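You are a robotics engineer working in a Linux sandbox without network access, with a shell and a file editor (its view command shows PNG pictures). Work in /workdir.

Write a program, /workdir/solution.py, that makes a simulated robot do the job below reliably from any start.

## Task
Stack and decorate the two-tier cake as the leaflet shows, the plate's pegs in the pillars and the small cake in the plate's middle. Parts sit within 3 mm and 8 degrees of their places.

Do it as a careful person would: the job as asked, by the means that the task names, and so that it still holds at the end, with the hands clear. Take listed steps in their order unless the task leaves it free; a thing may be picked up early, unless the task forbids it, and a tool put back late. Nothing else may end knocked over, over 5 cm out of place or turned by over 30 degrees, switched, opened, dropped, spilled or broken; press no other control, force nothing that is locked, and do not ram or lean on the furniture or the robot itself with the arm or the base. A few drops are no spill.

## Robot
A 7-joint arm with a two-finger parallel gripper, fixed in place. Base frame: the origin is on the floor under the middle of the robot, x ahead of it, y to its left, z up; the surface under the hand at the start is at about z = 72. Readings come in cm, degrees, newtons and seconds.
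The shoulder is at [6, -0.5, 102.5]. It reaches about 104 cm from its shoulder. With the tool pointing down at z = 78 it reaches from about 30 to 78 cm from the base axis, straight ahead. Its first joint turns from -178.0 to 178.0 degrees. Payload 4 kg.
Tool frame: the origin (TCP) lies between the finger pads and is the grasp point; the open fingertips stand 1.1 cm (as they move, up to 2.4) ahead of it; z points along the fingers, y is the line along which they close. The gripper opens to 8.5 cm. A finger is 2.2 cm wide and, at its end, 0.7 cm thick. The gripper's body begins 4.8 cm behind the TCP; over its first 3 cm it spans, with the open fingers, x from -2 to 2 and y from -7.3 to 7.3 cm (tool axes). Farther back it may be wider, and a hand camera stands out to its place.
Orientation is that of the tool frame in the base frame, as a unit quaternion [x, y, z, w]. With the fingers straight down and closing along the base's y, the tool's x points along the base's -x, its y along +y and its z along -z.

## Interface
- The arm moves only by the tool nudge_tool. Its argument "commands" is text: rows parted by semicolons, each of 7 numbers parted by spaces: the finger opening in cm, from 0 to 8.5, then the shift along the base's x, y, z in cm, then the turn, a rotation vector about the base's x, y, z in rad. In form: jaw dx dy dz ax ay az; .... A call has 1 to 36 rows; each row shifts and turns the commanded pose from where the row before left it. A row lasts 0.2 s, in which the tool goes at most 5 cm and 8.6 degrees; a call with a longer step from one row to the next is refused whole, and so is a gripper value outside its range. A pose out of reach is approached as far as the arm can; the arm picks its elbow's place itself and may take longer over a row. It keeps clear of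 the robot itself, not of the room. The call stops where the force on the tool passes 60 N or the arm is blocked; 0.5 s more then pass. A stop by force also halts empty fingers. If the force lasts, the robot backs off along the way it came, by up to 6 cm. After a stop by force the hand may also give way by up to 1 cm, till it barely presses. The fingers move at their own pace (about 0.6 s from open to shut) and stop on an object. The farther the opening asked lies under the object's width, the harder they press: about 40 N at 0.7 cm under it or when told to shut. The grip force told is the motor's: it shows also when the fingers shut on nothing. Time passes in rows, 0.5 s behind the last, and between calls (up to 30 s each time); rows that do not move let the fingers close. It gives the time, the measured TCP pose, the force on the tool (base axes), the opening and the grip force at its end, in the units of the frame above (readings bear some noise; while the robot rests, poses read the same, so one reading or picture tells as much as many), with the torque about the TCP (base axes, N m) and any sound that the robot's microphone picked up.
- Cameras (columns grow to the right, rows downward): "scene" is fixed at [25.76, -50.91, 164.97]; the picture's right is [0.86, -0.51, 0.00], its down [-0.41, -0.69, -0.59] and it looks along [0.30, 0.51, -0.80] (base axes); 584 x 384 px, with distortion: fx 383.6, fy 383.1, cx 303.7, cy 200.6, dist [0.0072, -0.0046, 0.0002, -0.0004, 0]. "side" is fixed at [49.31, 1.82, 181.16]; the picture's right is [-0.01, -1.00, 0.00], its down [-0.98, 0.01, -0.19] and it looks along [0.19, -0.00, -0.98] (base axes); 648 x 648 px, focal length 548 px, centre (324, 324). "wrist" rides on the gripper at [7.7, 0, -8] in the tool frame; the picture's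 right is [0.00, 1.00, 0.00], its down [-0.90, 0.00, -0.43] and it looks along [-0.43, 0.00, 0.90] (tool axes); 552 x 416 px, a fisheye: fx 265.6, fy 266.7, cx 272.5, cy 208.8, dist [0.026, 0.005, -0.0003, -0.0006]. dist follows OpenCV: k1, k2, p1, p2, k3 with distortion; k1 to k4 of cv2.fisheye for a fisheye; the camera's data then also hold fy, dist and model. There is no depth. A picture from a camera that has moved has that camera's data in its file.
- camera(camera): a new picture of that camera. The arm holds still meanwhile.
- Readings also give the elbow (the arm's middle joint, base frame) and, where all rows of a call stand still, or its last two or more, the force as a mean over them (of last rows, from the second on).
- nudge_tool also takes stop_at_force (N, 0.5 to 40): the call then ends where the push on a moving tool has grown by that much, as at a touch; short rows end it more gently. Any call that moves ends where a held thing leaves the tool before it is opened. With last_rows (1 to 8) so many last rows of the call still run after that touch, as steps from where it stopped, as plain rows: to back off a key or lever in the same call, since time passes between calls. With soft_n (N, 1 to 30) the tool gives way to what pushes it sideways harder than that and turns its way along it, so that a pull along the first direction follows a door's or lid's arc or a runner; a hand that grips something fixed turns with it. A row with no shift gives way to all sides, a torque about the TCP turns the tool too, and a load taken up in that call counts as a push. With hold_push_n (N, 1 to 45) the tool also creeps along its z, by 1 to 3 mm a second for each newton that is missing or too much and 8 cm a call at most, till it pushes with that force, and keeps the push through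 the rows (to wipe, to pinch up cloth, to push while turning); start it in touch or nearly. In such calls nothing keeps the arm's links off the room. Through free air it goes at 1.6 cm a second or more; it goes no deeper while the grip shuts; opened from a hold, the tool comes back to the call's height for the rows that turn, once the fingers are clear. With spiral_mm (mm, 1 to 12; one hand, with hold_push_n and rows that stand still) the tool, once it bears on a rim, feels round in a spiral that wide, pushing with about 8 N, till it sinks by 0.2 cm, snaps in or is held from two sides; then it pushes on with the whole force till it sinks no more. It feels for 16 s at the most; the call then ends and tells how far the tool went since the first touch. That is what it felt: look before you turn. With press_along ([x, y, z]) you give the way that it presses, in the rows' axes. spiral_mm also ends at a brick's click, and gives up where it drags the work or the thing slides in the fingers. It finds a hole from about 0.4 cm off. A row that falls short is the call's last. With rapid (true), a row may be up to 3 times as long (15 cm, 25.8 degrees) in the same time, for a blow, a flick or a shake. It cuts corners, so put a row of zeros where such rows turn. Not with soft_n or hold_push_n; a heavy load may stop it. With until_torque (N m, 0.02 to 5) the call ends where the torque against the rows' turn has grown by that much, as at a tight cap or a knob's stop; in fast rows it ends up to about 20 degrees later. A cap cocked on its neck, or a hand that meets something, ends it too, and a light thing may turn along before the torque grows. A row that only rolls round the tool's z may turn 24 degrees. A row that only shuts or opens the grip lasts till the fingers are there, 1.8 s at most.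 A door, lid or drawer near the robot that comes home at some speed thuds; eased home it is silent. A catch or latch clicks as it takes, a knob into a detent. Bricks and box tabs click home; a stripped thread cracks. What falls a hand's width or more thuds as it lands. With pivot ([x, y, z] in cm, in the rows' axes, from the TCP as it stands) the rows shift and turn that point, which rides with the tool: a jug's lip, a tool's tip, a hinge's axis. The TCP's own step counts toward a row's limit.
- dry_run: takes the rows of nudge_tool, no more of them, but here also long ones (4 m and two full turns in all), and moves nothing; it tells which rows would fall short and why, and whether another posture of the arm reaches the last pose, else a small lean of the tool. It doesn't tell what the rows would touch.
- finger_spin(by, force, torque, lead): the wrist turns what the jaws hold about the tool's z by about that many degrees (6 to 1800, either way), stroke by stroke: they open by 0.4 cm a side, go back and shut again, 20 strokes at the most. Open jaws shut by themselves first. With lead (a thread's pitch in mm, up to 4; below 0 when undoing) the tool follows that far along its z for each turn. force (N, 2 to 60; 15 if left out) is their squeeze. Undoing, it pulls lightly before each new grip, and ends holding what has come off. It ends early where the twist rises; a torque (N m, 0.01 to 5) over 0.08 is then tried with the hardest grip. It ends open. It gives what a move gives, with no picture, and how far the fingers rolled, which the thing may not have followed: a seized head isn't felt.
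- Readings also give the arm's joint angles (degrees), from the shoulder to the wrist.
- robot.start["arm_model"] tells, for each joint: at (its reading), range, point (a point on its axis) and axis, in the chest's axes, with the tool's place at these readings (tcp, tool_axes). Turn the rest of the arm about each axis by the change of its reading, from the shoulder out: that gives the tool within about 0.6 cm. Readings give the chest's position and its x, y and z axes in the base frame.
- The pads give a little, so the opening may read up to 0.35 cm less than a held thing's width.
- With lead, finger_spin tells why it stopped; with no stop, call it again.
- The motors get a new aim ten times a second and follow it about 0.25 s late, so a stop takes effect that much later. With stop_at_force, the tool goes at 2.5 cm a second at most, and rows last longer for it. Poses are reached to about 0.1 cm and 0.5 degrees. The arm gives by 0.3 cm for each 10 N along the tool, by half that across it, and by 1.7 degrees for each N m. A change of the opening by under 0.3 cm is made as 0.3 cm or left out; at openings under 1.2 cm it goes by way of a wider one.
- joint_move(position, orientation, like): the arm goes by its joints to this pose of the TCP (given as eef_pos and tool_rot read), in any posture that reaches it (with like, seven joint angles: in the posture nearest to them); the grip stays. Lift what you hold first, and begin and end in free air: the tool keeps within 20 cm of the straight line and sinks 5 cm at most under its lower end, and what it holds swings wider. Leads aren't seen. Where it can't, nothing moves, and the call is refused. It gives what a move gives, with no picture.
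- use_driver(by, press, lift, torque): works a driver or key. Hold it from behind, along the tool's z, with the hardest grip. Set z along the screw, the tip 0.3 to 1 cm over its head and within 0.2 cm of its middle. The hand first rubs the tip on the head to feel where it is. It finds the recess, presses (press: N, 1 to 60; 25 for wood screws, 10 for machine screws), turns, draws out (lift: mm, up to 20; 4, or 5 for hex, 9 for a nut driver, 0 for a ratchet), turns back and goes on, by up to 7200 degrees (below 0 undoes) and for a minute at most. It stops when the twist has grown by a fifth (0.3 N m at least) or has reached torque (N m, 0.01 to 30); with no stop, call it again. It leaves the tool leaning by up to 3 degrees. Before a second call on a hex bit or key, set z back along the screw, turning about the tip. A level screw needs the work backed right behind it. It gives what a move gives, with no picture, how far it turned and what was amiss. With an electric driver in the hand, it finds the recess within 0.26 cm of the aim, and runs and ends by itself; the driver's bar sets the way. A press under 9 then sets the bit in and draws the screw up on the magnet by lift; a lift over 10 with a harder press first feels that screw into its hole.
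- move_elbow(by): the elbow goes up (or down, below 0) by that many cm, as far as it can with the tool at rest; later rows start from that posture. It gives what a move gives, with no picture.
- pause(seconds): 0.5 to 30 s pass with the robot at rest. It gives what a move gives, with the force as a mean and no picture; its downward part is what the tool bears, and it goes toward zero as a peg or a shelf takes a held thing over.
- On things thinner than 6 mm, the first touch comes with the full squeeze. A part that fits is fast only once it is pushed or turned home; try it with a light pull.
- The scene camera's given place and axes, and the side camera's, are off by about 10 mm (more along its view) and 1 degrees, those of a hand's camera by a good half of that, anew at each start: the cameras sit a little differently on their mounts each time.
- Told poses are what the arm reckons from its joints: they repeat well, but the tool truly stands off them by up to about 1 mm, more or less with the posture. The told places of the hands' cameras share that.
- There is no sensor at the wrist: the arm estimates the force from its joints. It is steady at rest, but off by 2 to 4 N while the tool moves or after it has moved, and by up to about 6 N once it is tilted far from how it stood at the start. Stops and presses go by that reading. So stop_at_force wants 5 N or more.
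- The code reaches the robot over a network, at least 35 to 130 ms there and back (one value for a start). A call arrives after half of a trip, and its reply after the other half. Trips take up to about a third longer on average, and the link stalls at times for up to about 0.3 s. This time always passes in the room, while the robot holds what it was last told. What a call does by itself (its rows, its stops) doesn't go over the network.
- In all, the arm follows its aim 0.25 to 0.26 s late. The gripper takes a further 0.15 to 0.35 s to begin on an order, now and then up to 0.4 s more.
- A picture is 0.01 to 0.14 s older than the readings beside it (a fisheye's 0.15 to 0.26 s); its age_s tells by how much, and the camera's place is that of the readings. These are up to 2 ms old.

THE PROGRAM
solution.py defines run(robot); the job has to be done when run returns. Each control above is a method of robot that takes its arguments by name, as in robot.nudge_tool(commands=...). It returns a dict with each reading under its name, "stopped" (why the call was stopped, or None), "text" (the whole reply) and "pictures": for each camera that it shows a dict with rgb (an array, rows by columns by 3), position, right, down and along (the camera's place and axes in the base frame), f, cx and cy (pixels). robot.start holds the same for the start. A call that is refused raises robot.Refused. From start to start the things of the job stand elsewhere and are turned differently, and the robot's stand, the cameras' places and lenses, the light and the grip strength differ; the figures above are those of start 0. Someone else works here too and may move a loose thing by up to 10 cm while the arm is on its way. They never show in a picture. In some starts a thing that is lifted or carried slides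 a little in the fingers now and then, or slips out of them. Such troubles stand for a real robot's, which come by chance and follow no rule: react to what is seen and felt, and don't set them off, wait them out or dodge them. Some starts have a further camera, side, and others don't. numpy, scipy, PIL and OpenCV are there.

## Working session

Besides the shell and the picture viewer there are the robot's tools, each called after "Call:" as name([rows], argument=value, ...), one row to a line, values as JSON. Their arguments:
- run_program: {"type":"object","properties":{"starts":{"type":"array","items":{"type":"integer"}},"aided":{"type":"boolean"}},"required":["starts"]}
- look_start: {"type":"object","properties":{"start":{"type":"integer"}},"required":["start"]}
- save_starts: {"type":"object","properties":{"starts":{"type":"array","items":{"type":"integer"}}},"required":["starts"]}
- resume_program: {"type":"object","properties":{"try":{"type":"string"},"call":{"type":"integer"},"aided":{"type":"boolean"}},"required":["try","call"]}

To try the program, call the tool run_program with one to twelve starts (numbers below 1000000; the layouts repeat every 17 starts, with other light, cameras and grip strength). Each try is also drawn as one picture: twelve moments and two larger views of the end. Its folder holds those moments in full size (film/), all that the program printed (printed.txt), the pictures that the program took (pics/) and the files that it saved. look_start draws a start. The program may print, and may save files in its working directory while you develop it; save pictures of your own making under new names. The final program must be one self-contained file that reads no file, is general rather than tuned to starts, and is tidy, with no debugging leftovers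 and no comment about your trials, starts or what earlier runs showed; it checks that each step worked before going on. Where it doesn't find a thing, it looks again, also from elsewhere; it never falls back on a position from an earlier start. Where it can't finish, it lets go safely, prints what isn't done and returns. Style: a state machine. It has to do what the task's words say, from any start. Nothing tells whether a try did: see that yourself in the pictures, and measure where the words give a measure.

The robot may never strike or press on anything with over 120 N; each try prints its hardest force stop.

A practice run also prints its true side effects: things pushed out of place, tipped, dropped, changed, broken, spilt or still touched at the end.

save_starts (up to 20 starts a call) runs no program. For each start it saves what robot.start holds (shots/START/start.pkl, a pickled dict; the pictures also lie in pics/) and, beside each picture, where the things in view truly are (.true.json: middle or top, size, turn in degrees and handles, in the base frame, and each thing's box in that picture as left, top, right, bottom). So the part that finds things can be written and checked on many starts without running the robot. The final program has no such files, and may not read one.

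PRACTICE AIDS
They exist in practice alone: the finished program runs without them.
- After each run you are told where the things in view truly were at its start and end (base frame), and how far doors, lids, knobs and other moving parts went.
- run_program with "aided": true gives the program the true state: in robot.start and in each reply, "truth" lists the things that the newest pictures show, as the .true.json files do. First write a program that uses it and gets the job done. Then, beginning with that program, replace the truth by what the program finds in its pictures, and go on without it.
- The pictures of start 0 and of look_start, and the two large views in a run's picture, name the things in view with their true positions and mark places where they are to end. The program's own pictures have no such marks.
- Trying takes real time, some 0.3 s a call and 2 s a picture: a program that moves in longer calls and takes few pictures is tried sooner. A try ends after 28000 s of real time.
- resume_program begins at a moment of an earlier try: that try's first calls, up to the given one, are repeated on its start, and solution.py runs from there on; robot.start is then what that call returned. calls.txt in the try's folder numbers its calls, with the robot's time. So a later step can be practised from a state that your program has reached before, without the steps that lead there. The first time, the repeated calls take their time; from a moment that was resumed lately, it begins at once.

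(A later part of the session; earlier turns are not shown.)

```bash
cd /workdir && grep -E "^@" runs/041_start47/log.txt | grep -v "found\|plan\|dots" | cut -c1-215 | sed -n 1,40p; echo ......; awk '/== take heart/{f=1} f' runs/041_start47/log.txt | grep -E "^@" | grep -v "found\|plan\|dots" | cut -c1-215
```

```text
@ calibrated before
@ == choose at 499
@ == search None None call 2 pic 0
@   on tower separator plate None
@ SETBACK no separator plate is seen
@ == recover None None call 10 pic 2
@ == survey None None call 11 pic 2
@   fit large cake pics [5, 4, 2, 6] shares [1.  0.7 0.5 0.5] moved [-0.02 -0.03 -0.  ] turn 0.1 at [54.33 -9.87 76.86] tilt 0 err [-0.07 -0.07  0.06] true tilt 0 yaw 150.0
@ == choose at 532
@ == take separator plate [39.81 19.02 73.8 ] call 35 pic 8
@   fit separator plate pics [8, 9] shares [0.9  0.99] moved [-0.   -0.03 -0.08] turn 1.2 at [39.81 18.99 73.72] tilt 0 err [ 0.01 -0.11  0.02] true tilt 0 yaw -17.0
@   fit separator plate pics [8, 9, 10] shares [0.9  0.99 0.85] moved [ 0.   -0.01 -0.02] turn 0.2 at [39.82 18.99 73.73] tilt 0 err [ 0.02 -0.11  0.03] true tilt 0 yaw -17.0
@   creep left 0.09 (3,-1,0) (3,4,-2) (-4,-7,4) [0.9 1.  1.8] None
@   hold separator plate [ 0.   -0.5   8.49] z [0. 1. 0.] x [0.77 0.   0.64] at [39.71 18.96 70.72] tilt 32 err [-0.09 -0.14 -2.98] true tilt 0 yaw -17.0 my yaw 4.5
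@ == measure separator plate [39.82 19.   73.75] call 60 pic 11
@   glide 334 1.28 [41.41 27.25 91.37] z [ 0.41 -0.5  -0.77] x [ 0.77  0.64 -0.01] q [ 62.  36.   1.  96.  39.  70. -42.]
@   disc 11 3 at [44.85 23.43 84.6 ] tilt 50 err [ 0.05 -0.07  0.1 ] true tilt 50 yaw -4.0 [ 0.22  0.09 -0.  ]
@   fit separator plate pics [11] shares [0.84] moved [ 0.04 -0.02 -0.09] turn 0.5 at [44.89 23.4  84.5 ] tilt 50 err [ 0.09 -0.1   0.  ] true tilt 50 yaw -4.0
@   hold separator plate [ 0.24 -0.43  8.59] z [-0.  1. -0.] x [ 0.83  0.   -0.56] at [44.89 23.4  84.5 ] tilt 50 err [ 0.09 -0.1   0.  ] true tilt 50 yaw -4.0 my yaw 63.5
@ == put separator plate [39.82 19.   73.75] call 76 pic 12
@   glide 1 1.46 [50.66 -2.35 89.89] z [ 0.43 -0.9  -0.01] x [ 0.9   0.43 -0.01] q [ 55.  65.  22. 112.  68.  73. -78.]
@   disc 12 1 at [ 54.56 -10.01  89.39] tilt 1 err [ 0.06 -0.01  0.09] true tilt 1 yaw -30.0 [-0.   -0.05  0.01]
@   creep left 0.12 (2,-2,4) (2,-1,-2) (2,-4,2) (2,-2,12) [1.5 1.9 2.2] None
@   disc 13 1 at [54.47 -9.92 86.69] tilt 1 err [ 0.07 -0.02  0.19] true tilt 1 yaw -30.0 [-0.02  0.05  0.  ]
@ == release separator plate [54.47 -9.91 86.47] call 99 pic 14
@ == check separator plate [54.47 -9.91 86.47] call 103 pic 14
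@   fit separator plate pics [14, 15] shares [0.81 0.94] moved [-0.05 -0.08 -0.02] turn 0.7 at [54.41 -9.99 86.44] tilt 1 err [ 0.01 -0.09  0.04] true tilt 0 yaw -30.0
@ == choose at 611
@ == take small cake [ 34.97 -42.24  75.76] call 114 pic 16
@   fit small cake pics [16, 17] shares [0.87 0.77] moved [ 0.01  0.05 -0.14] turn 3.2 at [ 34.97 -42.18  75.62] tilt 1 err [-0.03 -0.08  0.02] true tilt 0 yaw -135.0
@   fit small cake pics [16, 17, 18] shares [0.87 0.7  0.7 ] moved [ 0.01 -0.   -0.02] turn 0.9 at [ 34.99 -42.18  75.63] tilt 1 err [-0.01 -0.08  0.03] true tilt 0 yaw -135.0
@   see ahead 2.93 gap 8.51/0.1 [-0.2  1.3 -0.9] at [ 44.11 -30.44  75.65] tilt 0 err [0.01 0.06 0.05] true tilt 0 yaw -128.0
@   hold small cake [2.93 0.03 0.95] z [ 0. -0. -1.] x [ 0.62  0.79 -0.  ] at [ 44.11 -30.44  75.65] tilt 0 err [0.01 0.06 0.05] true tilt 0 yaw -128.0 my yaw 0.0
@   see ahead 2.80 gap 8.57/0.3 [-1.8 -1.5 -0.9] at [ 44.39 -30.06  75.65] tilt 0 err [-0.01 -0.06  0.05] true tilt 0 yaw -128.0
@   see ahead 2.56 gap 8.57/0.2 [-2.5 -2.2 -0.6] at [ 44.51 -29.74  75.65] tilt 0 err [-0.09 -0.04 -0.05] true tilt 0 yaw -128.0
@   stroke 0.7
@   see ahead 1.30 gap 8.57/0.8 [ 2.8  1.4 -0.7] at [ 44.46 -30.09  75.65] tilt 0 err [0.06 0.01 0.05] true tilt 0 yaw -128.0
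@   see ahead 0.91 gap 8.57/0.4 [-1.5  0.   1. ] at [ 44.5  -29.98  75.65] tilt 0 err [ 0.1   0.02 -0.05] true tilt 0 yaw -128.0
@   stroke 0.51
@   see ahead 0.11 gap 8.51/1.3 [ 0.1  1.1 -0.2] at [ 44.53 -30.09  75.65] tilt 0 err [0.03 0.01 0.05] true tilt 0 yaw -126.0
......
@ == take heart [ 53.11 -38.98  73.75] call 314 pic 49
@   fit heart pics [49, 50] shares [0.63 0.96] moved [-0.08 -0.1  -0.06] turn 3.0 at [ 53.03 -39.08  73.69] tilt 95 err [-0.07 -0.08 -0.01] true tilt 96 yaw -18.0
@   fit heart pics [49, 50, 51] shares [0.72 0.95 0.99] moved [-0.    0.02 -0.01] turn 3.1 at [ 53.06 -39.07  73.74] tilt 95 err [-0.04 -0.07  0.04] true tilt 96 yaw -18.0
@   creep left 0.02 (-1,-1,-4) (-3,-1,3) (-1,-2,1) [-0.5  0.4  1.2] None
@   pinch True 4.16 26.2 [ 52.22 -41.54  75.38] [-0.4  0.3  1.3] True
@   hold heart [-2.6   0.02  1.63] z [ 0.99 -0.01  0.1 ] x [-0.01 -1.    0.  ] at [ 53.06 -39.08  73.75] tilt 96 err [-0.04 -0.08  0.05] true tilt 96 yaw -18.0 my yaw -18.7
@ == measure heart [ 53.06 -39.08  73.75] call 339 pic 52
@   fit heart pics [52] shares [1.] moved [-0.  0.  0.] turn 0.0 at [ 50.59 -37.23  79.97] tilt 96 err [-0.01 -0.03  0.07] true tilt 96 yaw -18.0
@   hold heart [-2.68  0.05  1.66] z [ 0.99 -0.01  0.1 ] x [-0.01 -1.   -0.  ] at [ 50.59 -37.23  79.97] tilt 96 err [-0.01 -0.03  0.07] true tilt 96 yaw -18.0 my yaw -18.4
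@ == put heart [ 53.06 -39.08  73.75] call 343 pic 53
@   drift 2.2
@   creep left 0.04 (1,1,-2) (2,0,5) (1,1,-4) [ 2.6 -0.2 -1.3] None
@   creep left 0.05 (2,2,6) (2,5,1) [1.2 0.7 1.9] None
@   sinking 0.55 [('sugar', [54.6, -9.6, 92.5]), ('heart', [55.0, -9.8, 95.5])]
@ SETBACK the heart misses its hole
@ == recover heart [ 53.06 -39.08  73.75] call 363 pic 56
@ == measure heart [ 53.06 -39.08  73.75] call 365 pic 56
@   fit heart pics [56] shares [0.97] moved [ 0. -0. -0.] turn 0.0 at [42.3  -6.19 85.02] tilt 10 err [-0.    0.01  0.02] true tilt 11 yaw 149.0
@   hold heart [-2.72  0.57  1.72] z [ 0.98 -0.18  0.1 ] x [-0.19 -0.98 -0.01] at [42.3  -6.19 85.02] tilt 10 err [-0.    0.01  0.02] true tilt 11 yaw 149.0 my yaw 149.3
@ == put heart [ 53.06 -39.08  73.75] call 371 pic 57
@   fit separator plate pics [57] shares [1.] moved [-0.02 -0.01 -0.03] turn 0.0 at [54.53 -9.76 86.44] tilt 0 err [-0.07 -0.06  0.04] true tilt 0 yaw -30.0
@   fit wreath pics [57] shares [0.99] moved [ 0.02  0.   -0.06] turn 0.7 at [54.61 -9.68 93.06] tilt 0 err [ 0.01 -0.08 -0.04] true tilt 0 yaw -135.0
@   top tier miss [ 0.02 -0.06] at [54.5  -9.7  89.87] tilt 0 err [ 0.   -0.1   0.07] true tilt 0 yaw -129.0 [array([0.11, 0.02])]
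@   drift 0.0
@   creep left 0.09 (1,5,1) (-2,-7,-2) (4,3,7) [ 0.4  1.8 -1.2] None
@   creep left 0.04 (-11,2,-6) (0,-3,-3) [ 1.6  1.3 -0.8] None
@   sinking 0.05 [('sugar', [54.6, -9.6, 93.1]), ('heart', [54.6, -9.7, 95.6])]
@   creep left 0.73 (-2,0,15) (-2,2,73) [ 1.7 -0.8 -0.3] stopped in row 5: the force on
@   drift 3.2
@   in hand at [54.51 -9.65 95.  ] tilt 0 err [-0.19  0.05  0.1 ] true tilt 4 yaw 151.0 seat [54.5  -9.7  90.52]
@ SETBACK the heart does not go in
@ == recover heart [ 53.06 -39.08  73.75] call 404 pic 62
@ == measure heart [ 53.06 -39.08  73.75] call 406 pic 62
@   fit heart pics [62] shares [0.98] moved [-0.  0. -0.] turn 0.0 at [ 35.47 -10.99  85.  ] tilt 5 err [-0.03  0.01  0.  ] true tilt 5 yaw 150.0
@   hold heart [-2.78  0.71  1.71] z [ 0.96 -0.26  0.1 ] x [-0.26 -0.96 -0.01] at [ 35.47 -10.99  85.  ] tilt 5 err [-0.03  0.01  0.  ] true tilt 5 yaw 150.0 my yaw 149.8
@ == put heart [ 53.06 -39.08  73.75] call 412 pic 63
@   fit separator plate pics [63] shares [1.] moved [ 0.02  0.01 -0.04] turn 0.0 at [54.54 -9.75 86.43] tilt 0 err [-0.06 -0.05  0.03] true tilt 0 yaw -30.0
@   fit wreath pics [63] shares [0.99] moved [ 0.31 -0.16 -0.06] turn 0.9 at [54.94 -9.83 93.06] tilt 0 err [-0.06 -0.03 -0.04] true tilt 0 yaw -136.0
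@   top tier miss [-0.31  0.11] at [54.85 -9.86 89.87] tilt 0 err [-0.05 -0.06  0.07] true tilt 0 yaw -130.0 [array([0.09, 0.03])]
@   drift 2.2
@   creep left 0.09 (1,-2,-2) (-1,-5,6) (-1,-3,-8) [ 2.4 -1.2 -1.7] None
@   creep left 0.44 (0,-3,8) [ 1.5  0.  -0.9] stopped in row 7: the force on
@   sinking 0.20 [('sugar', [55.0, -9.7, 92.8]), ('heart', [54.9, -10.1, 95.9])]
@ SETBACK the heart misses its hole
@ == recover heart [ 53.06 -39.08  73.75] call 435 pic 67
@ == measure heart [ 53.06 -39.08  73.75] call 437 pic 67
@   fit heart pics [67] shares [0.99] moved [ 0. -0. -0.] turn 0.0 at [ 36.04 -11.55  84.95] tilt 3 err [-0.06 -0.05  0.05] true tilt 4 yaw 151.0
@   hold heart [-2.85  0.86  1.69] z [ 0.94 -0.32  0.09] x [-0.32 -0.95 -0.02] at [ 36.04 -11.55  84.95] tilt 3 err [-0.06 -0.05  0.05] true tilt 4 yaw 151.0 my yaw 150.4
@ == put heart [ 53.06 -39.08  73.75] call 443 pic 68
@   fit separator plate pics [68] shares [1.] moved [ 0.   -0.01 -0.02] turn 0.0 at [54.55 -9.75 86.44] tilt 0 err [-0.05 -0.05  0.04] true tilt 0 yaw -30.0
@   fit wreath pics [68] shares [0.97] moved [ 0.03  0.04 -0.05] turn 0.9 at [54.97 -9.79 93.07] tilt 0 err [-0.03 -0.09 -0.03] true tilt 0 yaw -136.0
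@   top tier miss [-0.32  0.09] at [54.87 -9.84 89.87] tilt 0 err [-0.03 -0.04  0.07] true tilt 0 yaw -130.0 [array([0.1 , 0.05])]
@   drift 0.0
@   creep left 0.06 (-1,6,1) (1,-12,4) (2,5,3) [ 1.9 -0.4 -1.8] None
@   creep left 0.16 (3,5,-5) (-10,-8,-9) [ 1.8 -0.2 -1.8] None
@   sinking -0.05 [('sugar', [55.0, -9.7, 93.1]), ('heart', [55.0, -9.7, 95.5])]
@   creep left 0.05 (-3,4,-2) (-1,4,3) [ 1.6  0.6 -2.1] None
@   drift 1.0
@   in hand at [54.99 -9.58 94.33] tilt 0 err [-0.01  0.02  0.03] true tilt 2 yaw 151.0 seat [54.87 -9.84 90.52]
@ == release heart [54.87 -9.84 94.17] call 471 pic 73
@ == check heart [54.87 -9.84 94.17] call 475 pic 73
@   fit heart pics [73, 74] shares [0.55 0.67] moved [ 0.13  0.01 -0.18] turn 1.8 at [55.   -9.83 93.99] tilt 1 err [ 0.1  -0.13 -0.21] true tilt 0 yaw 150.0
@ == choose at 982
@ == centre heart [55.   -9.83 94.17] call 488 pic 75
@   fit separator plate pics [75] shares [1.] moved [ 0.03 -0.   -0.03] turn 0.0 at [54.57 -9.76 86.44] tilt 0 err [-0.03 -0.06  0.04] true tilt 0 yaw -30.0
@   fit wreath pics [75] shares [0.83] moved [ 0.04  0.06 -0.06] turn 0.9 at [55.03 -9.73 93.06] tilt 0 err [ 0.03 -0.13 -0.04] true tilt 0 yaw -136.0
@   top tier miss [-0.36  0.02] at [54.93 -9.78 89.87] tilt 0 err [ 0.03 -0.08  0.07] true tilt 0 yaw -130.0 [array([0.1 , 0.05])]
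@   push to [54.52 -9.75 87.22] 176
@   creep left 0.06 (8,1,-1) (0,5,3) [ 1.1  0.8 -0.4] None
@   fit separator plate pics [76] shares [1.] moved [-0.1  -0.01 -0.02] turn 0.0 at [54.47 -9.76 86.45] tilt 0 err [ 0.07 -0.06  0.05] true tilt 0 yaw -30.0
@   fit wreath pics [76] shares [0.94] moved [ 0.18 -0.02 -0.05] turn 0.1 at [54.7  -9.73 93.07] tilt 0 err [ 0.   -0.03 -0.03] true tilt 0 yaw -135.0
@   top tier miss [-0.13  0.02] at [54.6  -9.78 89.87] tilt 0 err [ 0.   -0.08  0.07] true tilt 0 yaw -129.0 [array([0.1 , 0.05])]
@ == choose at 1002
@ == finish heart [54.74 -9.78 94.17] call 508 pic 77
```

```bash
cd /workdir && ls && wc -l src/*.py && cat dev/build.sh && cat src/10_geometry.py src/20_arm.py
```

```text
__pycache__
dev
pics
runs
shots
solution.py
src
start0
v
   140 src/10_geometry.py
   346 src/20_arm.py
   116 src/30_camera.py
   124 src/40_parts.py
   134 src/50_sight.py
   183 src/55_search.py
    65 src/58_calibration.py
   324 src/60_scene.py
    52 src/65_handler.py
   255 src/70_pincher.py
   183 src/74_plate.py
   215 src/78_fork.py
   152 src/90_job.py
  2289 total
#!/bin/sh
cd /workdir && cat src/*.py dev/spy.py dev/hooks.py "$@" > solution.py && python3 -m py_compile solution.py && wc -l solution.py
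"""Stack and decorate the two-tier cake with one arm and its wrist camera.

The job is a state machine (class Job). Lengths are in cm, in the robot's base frame
unless a frame is named. A part's own frame has its origin in the middle of its foot
and its z along its upright axis.
"""
import itertools
import math
from dataclasses import dataclass, replace

import cv2
import numpy as np
from scipy.optimize import least_squares
from scipy.spatial.transform import Rotation


class Setback(Exception):
    """A step did not work out; the state machine looks again and retries it."""


# ---------------------------------------------------------------------- geometry

EX, EY, UP = np.eye(3)


def norm(v):
    return np.linalg.norm(v, axis=-1)


def unit(v):
    v = np.asarray(v, float)
    return v / np.maximum(norm(v), 1e-12)[..., None]


def level(v):
    """The horizontal part of a vector."""
    return np.asarray(v, float) * [1, 1, 0]


def heading(azimuth, dip=0.0):
    """The direction at an azimuth, dipping below the horizontal (degrees)."""
    a, d = math.radians(azimuth), math.radians(dip)
    return np.array([math.cos(a) * math.cos(d), math.sin(a) * math.cos(d), -math.sin(d)])


def azimuth_of(v):
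    return math.degrees(math.atan2(v[1], v[0]))


def wrap(angle, period=360.0):
    return (angle + period / 2) % period - period / 2


def angle_between(a, b):
    return math.degrees(math.acos(np.clip(unit(a) @ unit(b), -1, 1)))


def spin(axis, degrees):
    return Rotation.from_rotvec(unit(axis) * math.radians(degrees)).as_matrix()


def axes(z, x):
    """The rotation with this z axis whose x axis comes nearest to x."""
    z = unit(z)
    x = unit(x - z * np.dot(x, z))
    return np.column_stack([x, np.cross(z, x), z])


def circle(radius, z=0.0, count=48):
    a = np.arange(count) * 2 * np.pi / count
    return np.column_stack([radius * np.cos(a), radius * np.sin(a), np.full(count, float(z))])


def cheapest(costs, count):
    """The indices of the lowest finite costs, in order."""
    return [int(index) for index in np.argsort(costs)[:count] if np.isfinite(costs[index])]


class Pose:
    """A rigid frame; calling it maps points from that frame to its parent."""

    def __init__(self, p=(0, 0, 0), R=np.eye(3)):
        self.p, self.R = np.array(p, float), np.array(R, float)
        self.x, self.y, self.z = self.R.T

    def __call__(self, points):
        return np.asarray(points, float) @ self.R.T + self.p

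    def __mul__(self, other):
        return Pose(self(other.p), self.R @ other.R)

    def inverse(self):
        return Pose(-self.p @ self.R, self.R.T)

    def moved(self, shift):
        return Pose(self.p + shift, self.R)

    def turned(self, rotation, about):
        return Pose(rotation @ (self.p - about) + about, rotation @ self.R)

    def turn_to(self, other):
        """The rotation vector that takes this frame's axes to the other's."""
        return Rotation.from_matrix(other.R @ self.R.T).as_rotvec()

    def towards(self, other, share):
        turn = Rotation.from_rotvec(share * self.turn_to(other)).as_matrix()
        return Pose(self.p + share * (other.p - self.p), turn @ self.R)


def upright(p, yaw=0.0):
    return Pose(p, spin(UP, yaw))


# A solid is a function that gives the distance of points from its surface.

def box(pose, low, high):
    middle, half = np.add(high, low) / 2, np.subtract(high, low) / 2
    local = pose.inverse()

    def distance(points):
        d = np.abs(local(points) - middle) - half
        return norm(np.maximum(d, 0)) + np.minimum(d.max(-1), 0)
    return distance


def cylinder(pose, radius, low, high):
    local = pose.inverse()

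    def distance(points):
        q = local(points)
        side = np.hypot(q[..., 0], q[..., 1]) - radius
        end = np.abs(q[..., 2] - (low + high) / 2) - (high - low) / 2
        return np.hypot(np.maximum(side, 0), np.maximum(end, 0)) + np.minimum(np.maximum(side, end), 0)
    return distance


def clearance(solids, centres, radii):
    """The least distance between the solids and each set of balls."""
    return np.min([(solid(centres) - radii).min(-1) for solid in solids], axis=0)


# ---------------------------------------------------------------------- the arm

JAW_OPEN = 8.5
PAD_HALF_WIDTH = 1.1
PAD_THICKNESS = 0.75
CAMERA_SEAT = np.array([7.7, 0.0, -8.0])


def fingertip(gap):
    """How far the fingertips stand ahead of the TCP at an opening."""
    return math.sqrt(5.75 ** 2 - (gap / 2 - 0.57) ** 2) - 3.3


def finger_balls(gap):
    """Balls (x, y, z, radius; tool frame) that fill both fingers."""
    tip, y = fingertip(gap), gap / 2
    balls = [(x, y + out, tip, 0.0) for x in (-1.1, 1.1) for out in (0, PAD_THICKNESS)]
    balls += [(x, y + 0.38, tip - back, 0.38) for x in (-0.75, 0, 0.75) for back in (0.38, 1.1, 1.9, 2.7, 3.4)]
    elbow = 5.2 + 0.15 * gap
    for x in (-0.7, 0.7):
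        balls += [(x, y + 1.0, tip - 3.0, 0.6), (x, y + 1.6, tip - 4.2, 0.8), (x, y + 2.4, tip - 5.1, 0.7),
                  (x, (y + 2.4 + elbow) / 2, (tip - 11.9) / 2, 0.8), (x, elbow, -6.8, 0.8), (x, 4.6, -8.4, 0.9),
                  (1.8 * x, y + 0.9, tip - 4.6, 0.6), (1.8 * x, y / 2 + 1.1, (tip - 10.6) / 2, 0.6)]
    balls = np.array(balls)
    return np.vstack([balls, balls * [1, -1, 1, 1]])


def hand_balls(gap):
    """Balls that fill the fingers, the palm, the camera and the wrist."""
    palm = [(0, y, -6.8, 2.0) for y in (-2, 0, 2)] + [(0, 0, z, 4.0) for z in (-11.5, -14)]
    flange = [(*point, 1.0) for point in circle(3.4, -9.7, 12)]
    camera = [(7.7, y, -9, 2.2) for y in (-1, 1)] + [(5, 0, -11, 2.0)]
    wrist = [(0, 0, z, 4.8) for z in np.arange(-18, -32, -3.25)]
    return np.vstack([finger_balls(gap), palm, flange, camera, wrist])


def hand_clearance(solids, poses, balls):
    """For each tool pose, the clearance of balls that ride with the tool."""
    p, R = np.array([pose.p for pose in poses]), np.array([pose.R for pose in poses])
    return clearance(solids, balls[:, :3] @ R.transpose(0, 2, 1) + p[:, None], balls[:, 3])


def level_way(start, goal, rise=0.0, long_way=False, count=11):
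    """Poses up from one pose, across and down to another, on which a level x axis stays level."""
    turn = wrap(azimuth_of(goal.x) - azimuth_of(start.x))
    turn -= long_way * math.copysign(360, turn)
    first, last = (pose.moved((max(start.p[2], goal.p[2]) + rise - pose.p[2]) * UP) for pose in (start, goal))
    unturned = last.turned(spin(UP, -turn), last.p)
    across = [first.towards(unturned, share) for share in np.linspace(0, 1, count)]
    across = [pose.turned(spin(UP, share * turn), pose.p) for pose, share in zip(across, np.linspace(0, 1, count))]
    return [start, start.towards(first, 0.5), *across, last.towards(goal, 0.5), goal]


class Kinematics:
    """Forward and inverse kinematics of the shoulder-elbow-wrist arm (radians)."""

    def __init__(self, start):
        model, chest = start['arm_model'], np.array(start['chest position'], float)
        self.zero, self.limits = np.radians(model['at']), np.radians(model['range'])
        self.points, self.axes = np.array(model['point']) + chest, unit(model['axis'])
        self.tool = Pose(np.array(model['tcp']) + chest, Rotation.from_quat(start['tool_rot']).as_matrix())
        self.shoulder = np.append(self.points[0, :2], self.points[1, 2])
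        self.lengths = norm(np.diff([*self.points[1::2], self.tool.p], axis=0))

    def forward(self, q):
        """Tool positions and rotations, joint points and joint axes for rows of joint angles."""
        R, t = np.tile(np.eye(3), (len(q), 1, 1)), np.zeros((len(q), 3))
        points, joint_axes = [], []
        for point, axis, angle in zip(self.points, self.axes, (q - self.zero).T):
            points.append(R @ point + t)
            joint_axes.append(R @ axis)
            R = R @ Rotation.from_rotvec(angle[:, None] * axis).as_matrix()
            t = points[-1] - R @ point
        return R @ self.tool.p + t, R @ self.tool.R, np.stack(points, 1), np.stack(joint_axes, 1)

    def pose(self, q):
        p, R = self.forward(q[None])[:2]
        return Pose(p[0], R[0])

    def postures(self, poses):
        """Rough joint angles [pose, variant] for some elbow swivels and both wrist flips, and their strain."""
        p, R = np.array([pose.p for pose in poses]), np.array([pose.R for pose in poses])
        upper, fore, hand = self.lengths
        reach = p - hand * R[:, :, 2] - self.shoulder
        span, along = norm(reach), unit(reach)
        rise = unit(UP - along * along[:, 2:])
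        lead = (span ** 2 + upper ** 2 - fore ** 2) / (2 * span)
        bulge = np.sqrt(np.maximum(upper ** 2 - lead ** 2, 0))
        angles, strains = [], []
        for swivel in np.radians([0, -20, 20, -40, 40]):
            elbow = along * lead[:, None] + bulge[:, None] * (math.cos(swivel) * rise
                                                              + math.sin(swivel) * np.cross(along, rise))
            q1 = np.arctan2(elbow[:, 1], elbow[:, 0])
            q2 = np.arccos(np.clip(elbow[:, 2] / upper, -1, 1))
            link = Rotation.from_euler('ZY', np.column_stack([q1, q2]))
            forearm = link.inv().apply(unit(reach - elbow))
            q3, q4 = np.arctan2(forearm[:, 1], forearm[:, 0]), np.arccos(np.clip(forearm[:, 2], -1, 1))
            link = link * Rotation.from_euler('ZY', np.column_stack([q3, q4]))
            W = link.inv().as_matrix() @ (R * [-1, -1, 1])
            for flip in (1, -1):
                q5 = np.arctan2(flip * W[:, 1, 2], flip * W[:, 0, 2])
                q6 = flip * np.arccos(np.clip(W[:, 2, 2], -1, 1))
                q7 = np.arctan2(flip * W[:, 2, 1], -flip * W[:, 2, 0])
                q = np.column_stack([q1, q2, -q3, q4, -q5, q6, -q7])
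                room = np.degrees(np.minimum(q - self.limits[:, 0], self.limits[:, 1] - q))
                room[:, 2] = 100 - np.degrees(np.abs(q3))       # beyond that the elbow is behind the shoulder
                room[:, 5] = np.minimum(room[:, 5], np.degrees(np.abs(q6)) - 8)
                strain = (np.maximum(1 - room / [30, 30, 30, 20, 50, 15, 40], 0) ** 2).sum(1)
                strain += 1.5 * swivel ** 2 + 0.1 * q5 ** 2 + 0.02 * q7 ** 2
                angles.append(q)
                strains.append(np.where((room.min(1) > 2) & (span < upper + fore - 0.2), strain, np.inf))
        return np.stack(angles, 1), np.stack(strains, 1)

    def exact(self, q, pose):
        """The joint angles next to q that put the tool at the pose."""
        for _ in range(8):
            p, R, points, joint_axes = (value[0] for value in self.forward(q[None]))
            error = np.append(pose.p - p, 30 * Pose(p, R).turn_to(pose))
            jacobian = np.vstack([np.cross(joint_axes, p - points).T, 30 * joint_axes.T])
            q = q + jacobian.T @ np.linalg.solve(jacobian @ jacobian.T + 3 * np.eye(6), error)
        return q

    def body(self, q, balls):
        """Centres and radii of the balls on the tool and along the forearm, for rows of joint angles."""
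        p, R, points, _ = self.forward(q)
        share = np.linspace(0, 1, 7)[:, None]
        forearm = points[:, 3, None] * (1 - share) + points[:, 5, None] * share
        centres = np.concatenate([balls[:, :3] @ R.transpose(0, 2, 1) + p[:, None], forearm], 1)
        return centres, np.append(balls[:, 3], np.full(len(share), 5.5))


class Arm:
    """Moves the tool and keeps the latest readings."""

    def __init__(self, robot):
        self.robot = robot
        self.kinematics = Kinematics(robot.start)
        self.jaw = JAW_OPEN
        self.load = np.zeros((0, 4))
        self._read(robot.start)
        self.aim = self.pose
        self.way_out = None     # the pose in free air from which the work at hand began

    def _read(self, reply):
        self.pose = Pose(reply['eef_pos'], Rotation.from_quat(reply['tool_rot']).as_matrix())
        self.q = np.radians(reply['joint angles'])
        self.gap, self.squeeze = reply['finger_gap'], reply['gripper_force']
        self.force = np.array(reply['contact_force'], float)
        self.stopped = reply['stopped']

    def balls(self):
        return np.vstack([hand_balls(self.gap), self.load])

    def rows(self, rows, **options):
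        """Run rows of (opening, shift, turn) in one call."""
        text = '; '.join(' '.join(f'{value:.4f}' for value in (jaw, *shift, *turn)) for jaw, shift, turn in rows)
        self._read(self.robot.nudge_tool(commands=text, **options))
        for self.jaw, shift, turn in rows:
            self.aim = Pose(self.aim.p + shift, Rotation.from_rotvec(turn).as_matrix() @ self.aim.R)
        if self.stopped or not self.is_at(self.aim, 0.6, 3):
            self.aim = self.pose

    def is_at(self, pose, within, degrees):
        return norm(pose.p - self.pose.p) < within and np.degrees(norm(self.pose.turn_to(pose))) < degrees

    def set_jaw(self, opening):
        self.rows([(min(max(opening, 0.0), JAW_OPEN), np.zeros(3), np.zeros(3))])

    def pinch(self, width, press):
        """Shut the fingers on a rigid part, press cm under its width; True if they have met it."""
        for deeper in (0, 0.3):
            self.set_jaw(width - press - deeper)
            self.rest()
            if self.squeeze > 4:
                break
        return self.squeeze > 4 and width - 0.6 < self.gap < width + 0.7

    def grips(self):
        return self.squeeze > 4 and self.gap > 0.25

    def rest(self):
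        """Stand still until the arm has settled."""
        self._read(self.robot.pause(seconds=0.5))

    def _stride(self, goal, speed, **options):
        shift, turn = goal.p - self.aim.p, self.aim.turn_to(goal)
        count = max(1, math.ceil(max(norm(shift) / (0.2 * speed), np.degrees(norm(turn)) / min(8, 0.8 * speed))))
        self.rows([(self.jaw, shift / count, turn / count)] * min(count, 36), **options)
        return count <= 36

    def line(self, goal, speed=20.0):
        """Move straight to a pose at a speed in cm/s."""
        for _ in range(6):
            if self.is_at(goal, 0.02, 0.1):
                return
            if self._stride(goal, speed) and self.is_at(goal, 0.3 if self.stopped else 0.6, 3):
                return
            if self.stopped and 'held thing' not in self.stopped:
                break
        raise Setback(f'the tool did not get to its goal ({self.stopped or "out of reach"})')

    def withdraw(self):
        """Go back to free air from the work at hand."""
        way_out, self.way_out = self.way_out, None
        if way_out:
            self.line(way_out, 4)

    def feel(self, goal, speed, force):
        """Move slowly to a pose; True if something was touched on the way."""
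        for _ in range(6):
            if self._stride(goal, speed, stop_at_force=force) or self.stopped:
                break
        return bool(self.stopped)

    def creep(self, goals, point, speed, force):
        """Feel through some poses, steering a point (tool frame) by its readings; gives how far short it ends."""
        for goal in goals:
            if self.feel(self.aim.moved(goal(point) - self.pose(point)), speed, force):
                break
        return norm(goals[-1](point) - self.pose(point))

    def lower(self, goal, point, heights, speed=0.35, force=6.0):
        """Creep down through some heights over a pose."""
        return self.creep([goal.moved(height * UP) for height in heights], point, speed, force)

    def strain(self, tracks, solids, onward=False):
        """For each track (poses to pass on straight moves) the strain of the easiest posture, and how it begins.

        With onward, the tracks begin where the arm stands, in the posture that it has.
        """
        q, strain = self.kinematics.postures([pose for track in tracks for pose in track])
        able = np.isfinite(strain)
        if able.any():
            clear = clearance(solids, *self.kinematics.body(q[able], np.zeros((0, 4))))
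            strain[able] += np.where(clear > 0.5, np.maximum(1 - clear / 5, 0), np.inf)
        q = q.reshape(len(tracks), -1, *q.shape[1:])
        strain = strain.reshape(q.shape[:3]).max(1)
        strain[np.abs(np.diff(q, axis=1)).max((1, 3), initial=0) > 1.2] = np.inf
        change = norm(q[:, 0] - self.q)
        strain += np.where(change < 2.2, 0, np.inf) if onward else 0.03 * change
        best, index = strain.argmin(1), np.arange(len(tracks))
        return strain[index, best], q[index, 0, best]

    def rate(self, tracks, solids, balls, least, ample, onward=False):
        """The cost of each track: its strain, plus more the less room the balls on the tool have."""
        clear = hand_clearance(solids, [pose for track in tracks for pose in track], balls).reshape(len(tracks), -1).min(1)
        costs = np.where(clear > least, 2 * np.maximum((ample - clear) / (ample - least), 0) ** 2, np.inf)
        free = np.flatnonzero(np.isfinite(costs))
        if len(free):
            costs[free] += self.strain([tracks[index] for index in free], solids, onward)[0]
        return costs

    def travel_to_best(self, tracks, costs, solids):
        """Go to the beginning of the cheapest track that can be got to; gives its index."""
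        for _ in range(2):
            for index in cheapest(costs, 6):
                goal, way = tracks[index][0], self._way(tracks[index], solids)
                if way:
                    self.way_out = None
                    poses = [self.kinematics.pose(q) for q in way[1:-1]] + [goal]
                    if all(self._swing(*step) for step in zip(way, way[1:], poses)):
                        self.line(goal)
                        self.way_out = goal
                        return index
            self._climb(solids)
        raise Setback('there is no clear way to a pose')

    def _climb(self, solids):
        """Make the straight move that gains the most room without coming nearer to anything."""
        shifts = [up * UP - back * self.pose.z - pull * unit(level(self.pose.p))
                  for up, back, pull in itertools.product((0, 5, 10), (0, 6), (0, 6))]
        tracks = [[self.pose.moved(share * shift) for share in (0, 0.15, 0.3, 0.6, 1)] for shift in shifts]
        room = np.array([hand_clearance(solids, track, self.balls()) for track in tracks])
        costs = np.where(room.min(1) > min(room[0, 0] - 0.1, 2), -np.minimum(room[:, -1], 10), np.inf)
        for index in cheapest(costs + self.strain(tracks, solids, True)[0], 1):
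            self.way_out = None
            self.line(tracks[index][-1], 8)

    def glide_to_best(self, tracks, costs, solids, speed=10.0):
        """Like travel_to_best, but on straight moves that keep the tool's x axis level; None if there is no way."""
        for index in cheapest(costs, 12):
            rises = np.repeat((0, 5, 11, 18), 2)
            ways = [level_way(self.pose, tracks[index][0], rise, number % 2) for number, rise in enumerate(rises)]
            effort = self.rate(ways, solids, self.balls(), 1.2, 2.5, True) + rises / 10 + np.tile((0, 1), 4)
            effort += self.strain([way + tracks[index] for way in ways], solids, True)[0]
            for best in cheapest(effort, 1):
                self.way_out = None
                for pose in ways[best][1:]:
                    self.line(pose, speed)
                self.way_out = tracks[index][0]
                return index
        return None

    def travel(self, track, solids):
        self.travel_to_best([track], [0.0], solids)

    def _way(self, track, solids):
        """The postures to pass, by the joints, on the lowest clear way to a track; None if there is none."""
        goal = track[0]
        strain, rough = self.strain([track], solids)
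        if not np.isfinite(strain[0]):
            return None
        last = self.kinematics.exact(rough[0], goal)
        if self._is_clear([self.q, last], solids):
            return [self.q, last]
        for rise, pull in sorted(itertools.product((4, 8, 13, 19, 26), (0, 8, 16)), key=sum):
            height = max(self.pose.p[2], goal.p[2]) + rise
            over = [self.kinematics.exact(q, pose.moved(UP * (height - pose.p[2]) - pull * unit(level(pose.p))))
                    for q, pose in ((self.q, self.pose), (last, goal))]
            if self._is_clear([self.q, *over, last], solids):
                return [self.q, *over, last]
        return None

    def _is_clear(self, way, solids):
        q = np.vstack([np.linspace(a, b, 2 + int(np.abs(b - a).max() / 0.04)) for a, b in zip(way, way[1:])])
        limits = self.kinematics.limits
        if (np.array(way[1:]) < limits[:, 0]).any() or (np.array(way[1:]) > limits[:, 1]).any():
            return False
        centres, radii = self.kinematics.body(q, self.balls())
        clear = clearance(solids, centres, radii)
        wanted = np.minimum(2.5, np.minimum(*(clear[end] - 0.3 + 0.3 * norm(centres - centres[end]).max(1)
                                              for end in (0, -1))))
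        return bool((clear >= wanted).all())

    def _swing(self, start, end, pose, depth=0):
        """Go by the joints to the next posture, in halves where the robot would take a detour; False if it refuses."""
        track = self.kinematics.forward(np.linspace(start, end, 9))[0]
        direct = (norm(track - np.linspace(track[0], track[-1], 9)).max() < 14
                  and track[:, 2].min() > min(track[0, 2], track[-1, 2]) - 3)
        if direct and self._joint_move(pose, end):
            return True
        middle = (start + end) / 2
        return (depth < 3 and self._swing(start, middle, self.kinematics.pose(middle), depth + 1)
                and self._swing(middle, end, pose, depth + 1))

    def _joint_move(self, pose, like):
        try:
            self._read(self.robot.joint_move(position=pose.p.tolist(), like=np.degrees(like).tolist(),
                                             orientation=Rotation.from_matrix(pose.R).as_quat().tolist()))
        except self.robot.Refused:
            return False
        self.aim = self.pose
        if not self.is_at(pose, 2.0, 6):
            raise Setback(f'the arm stopped on its way ({self.stopped})')
        return True
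```

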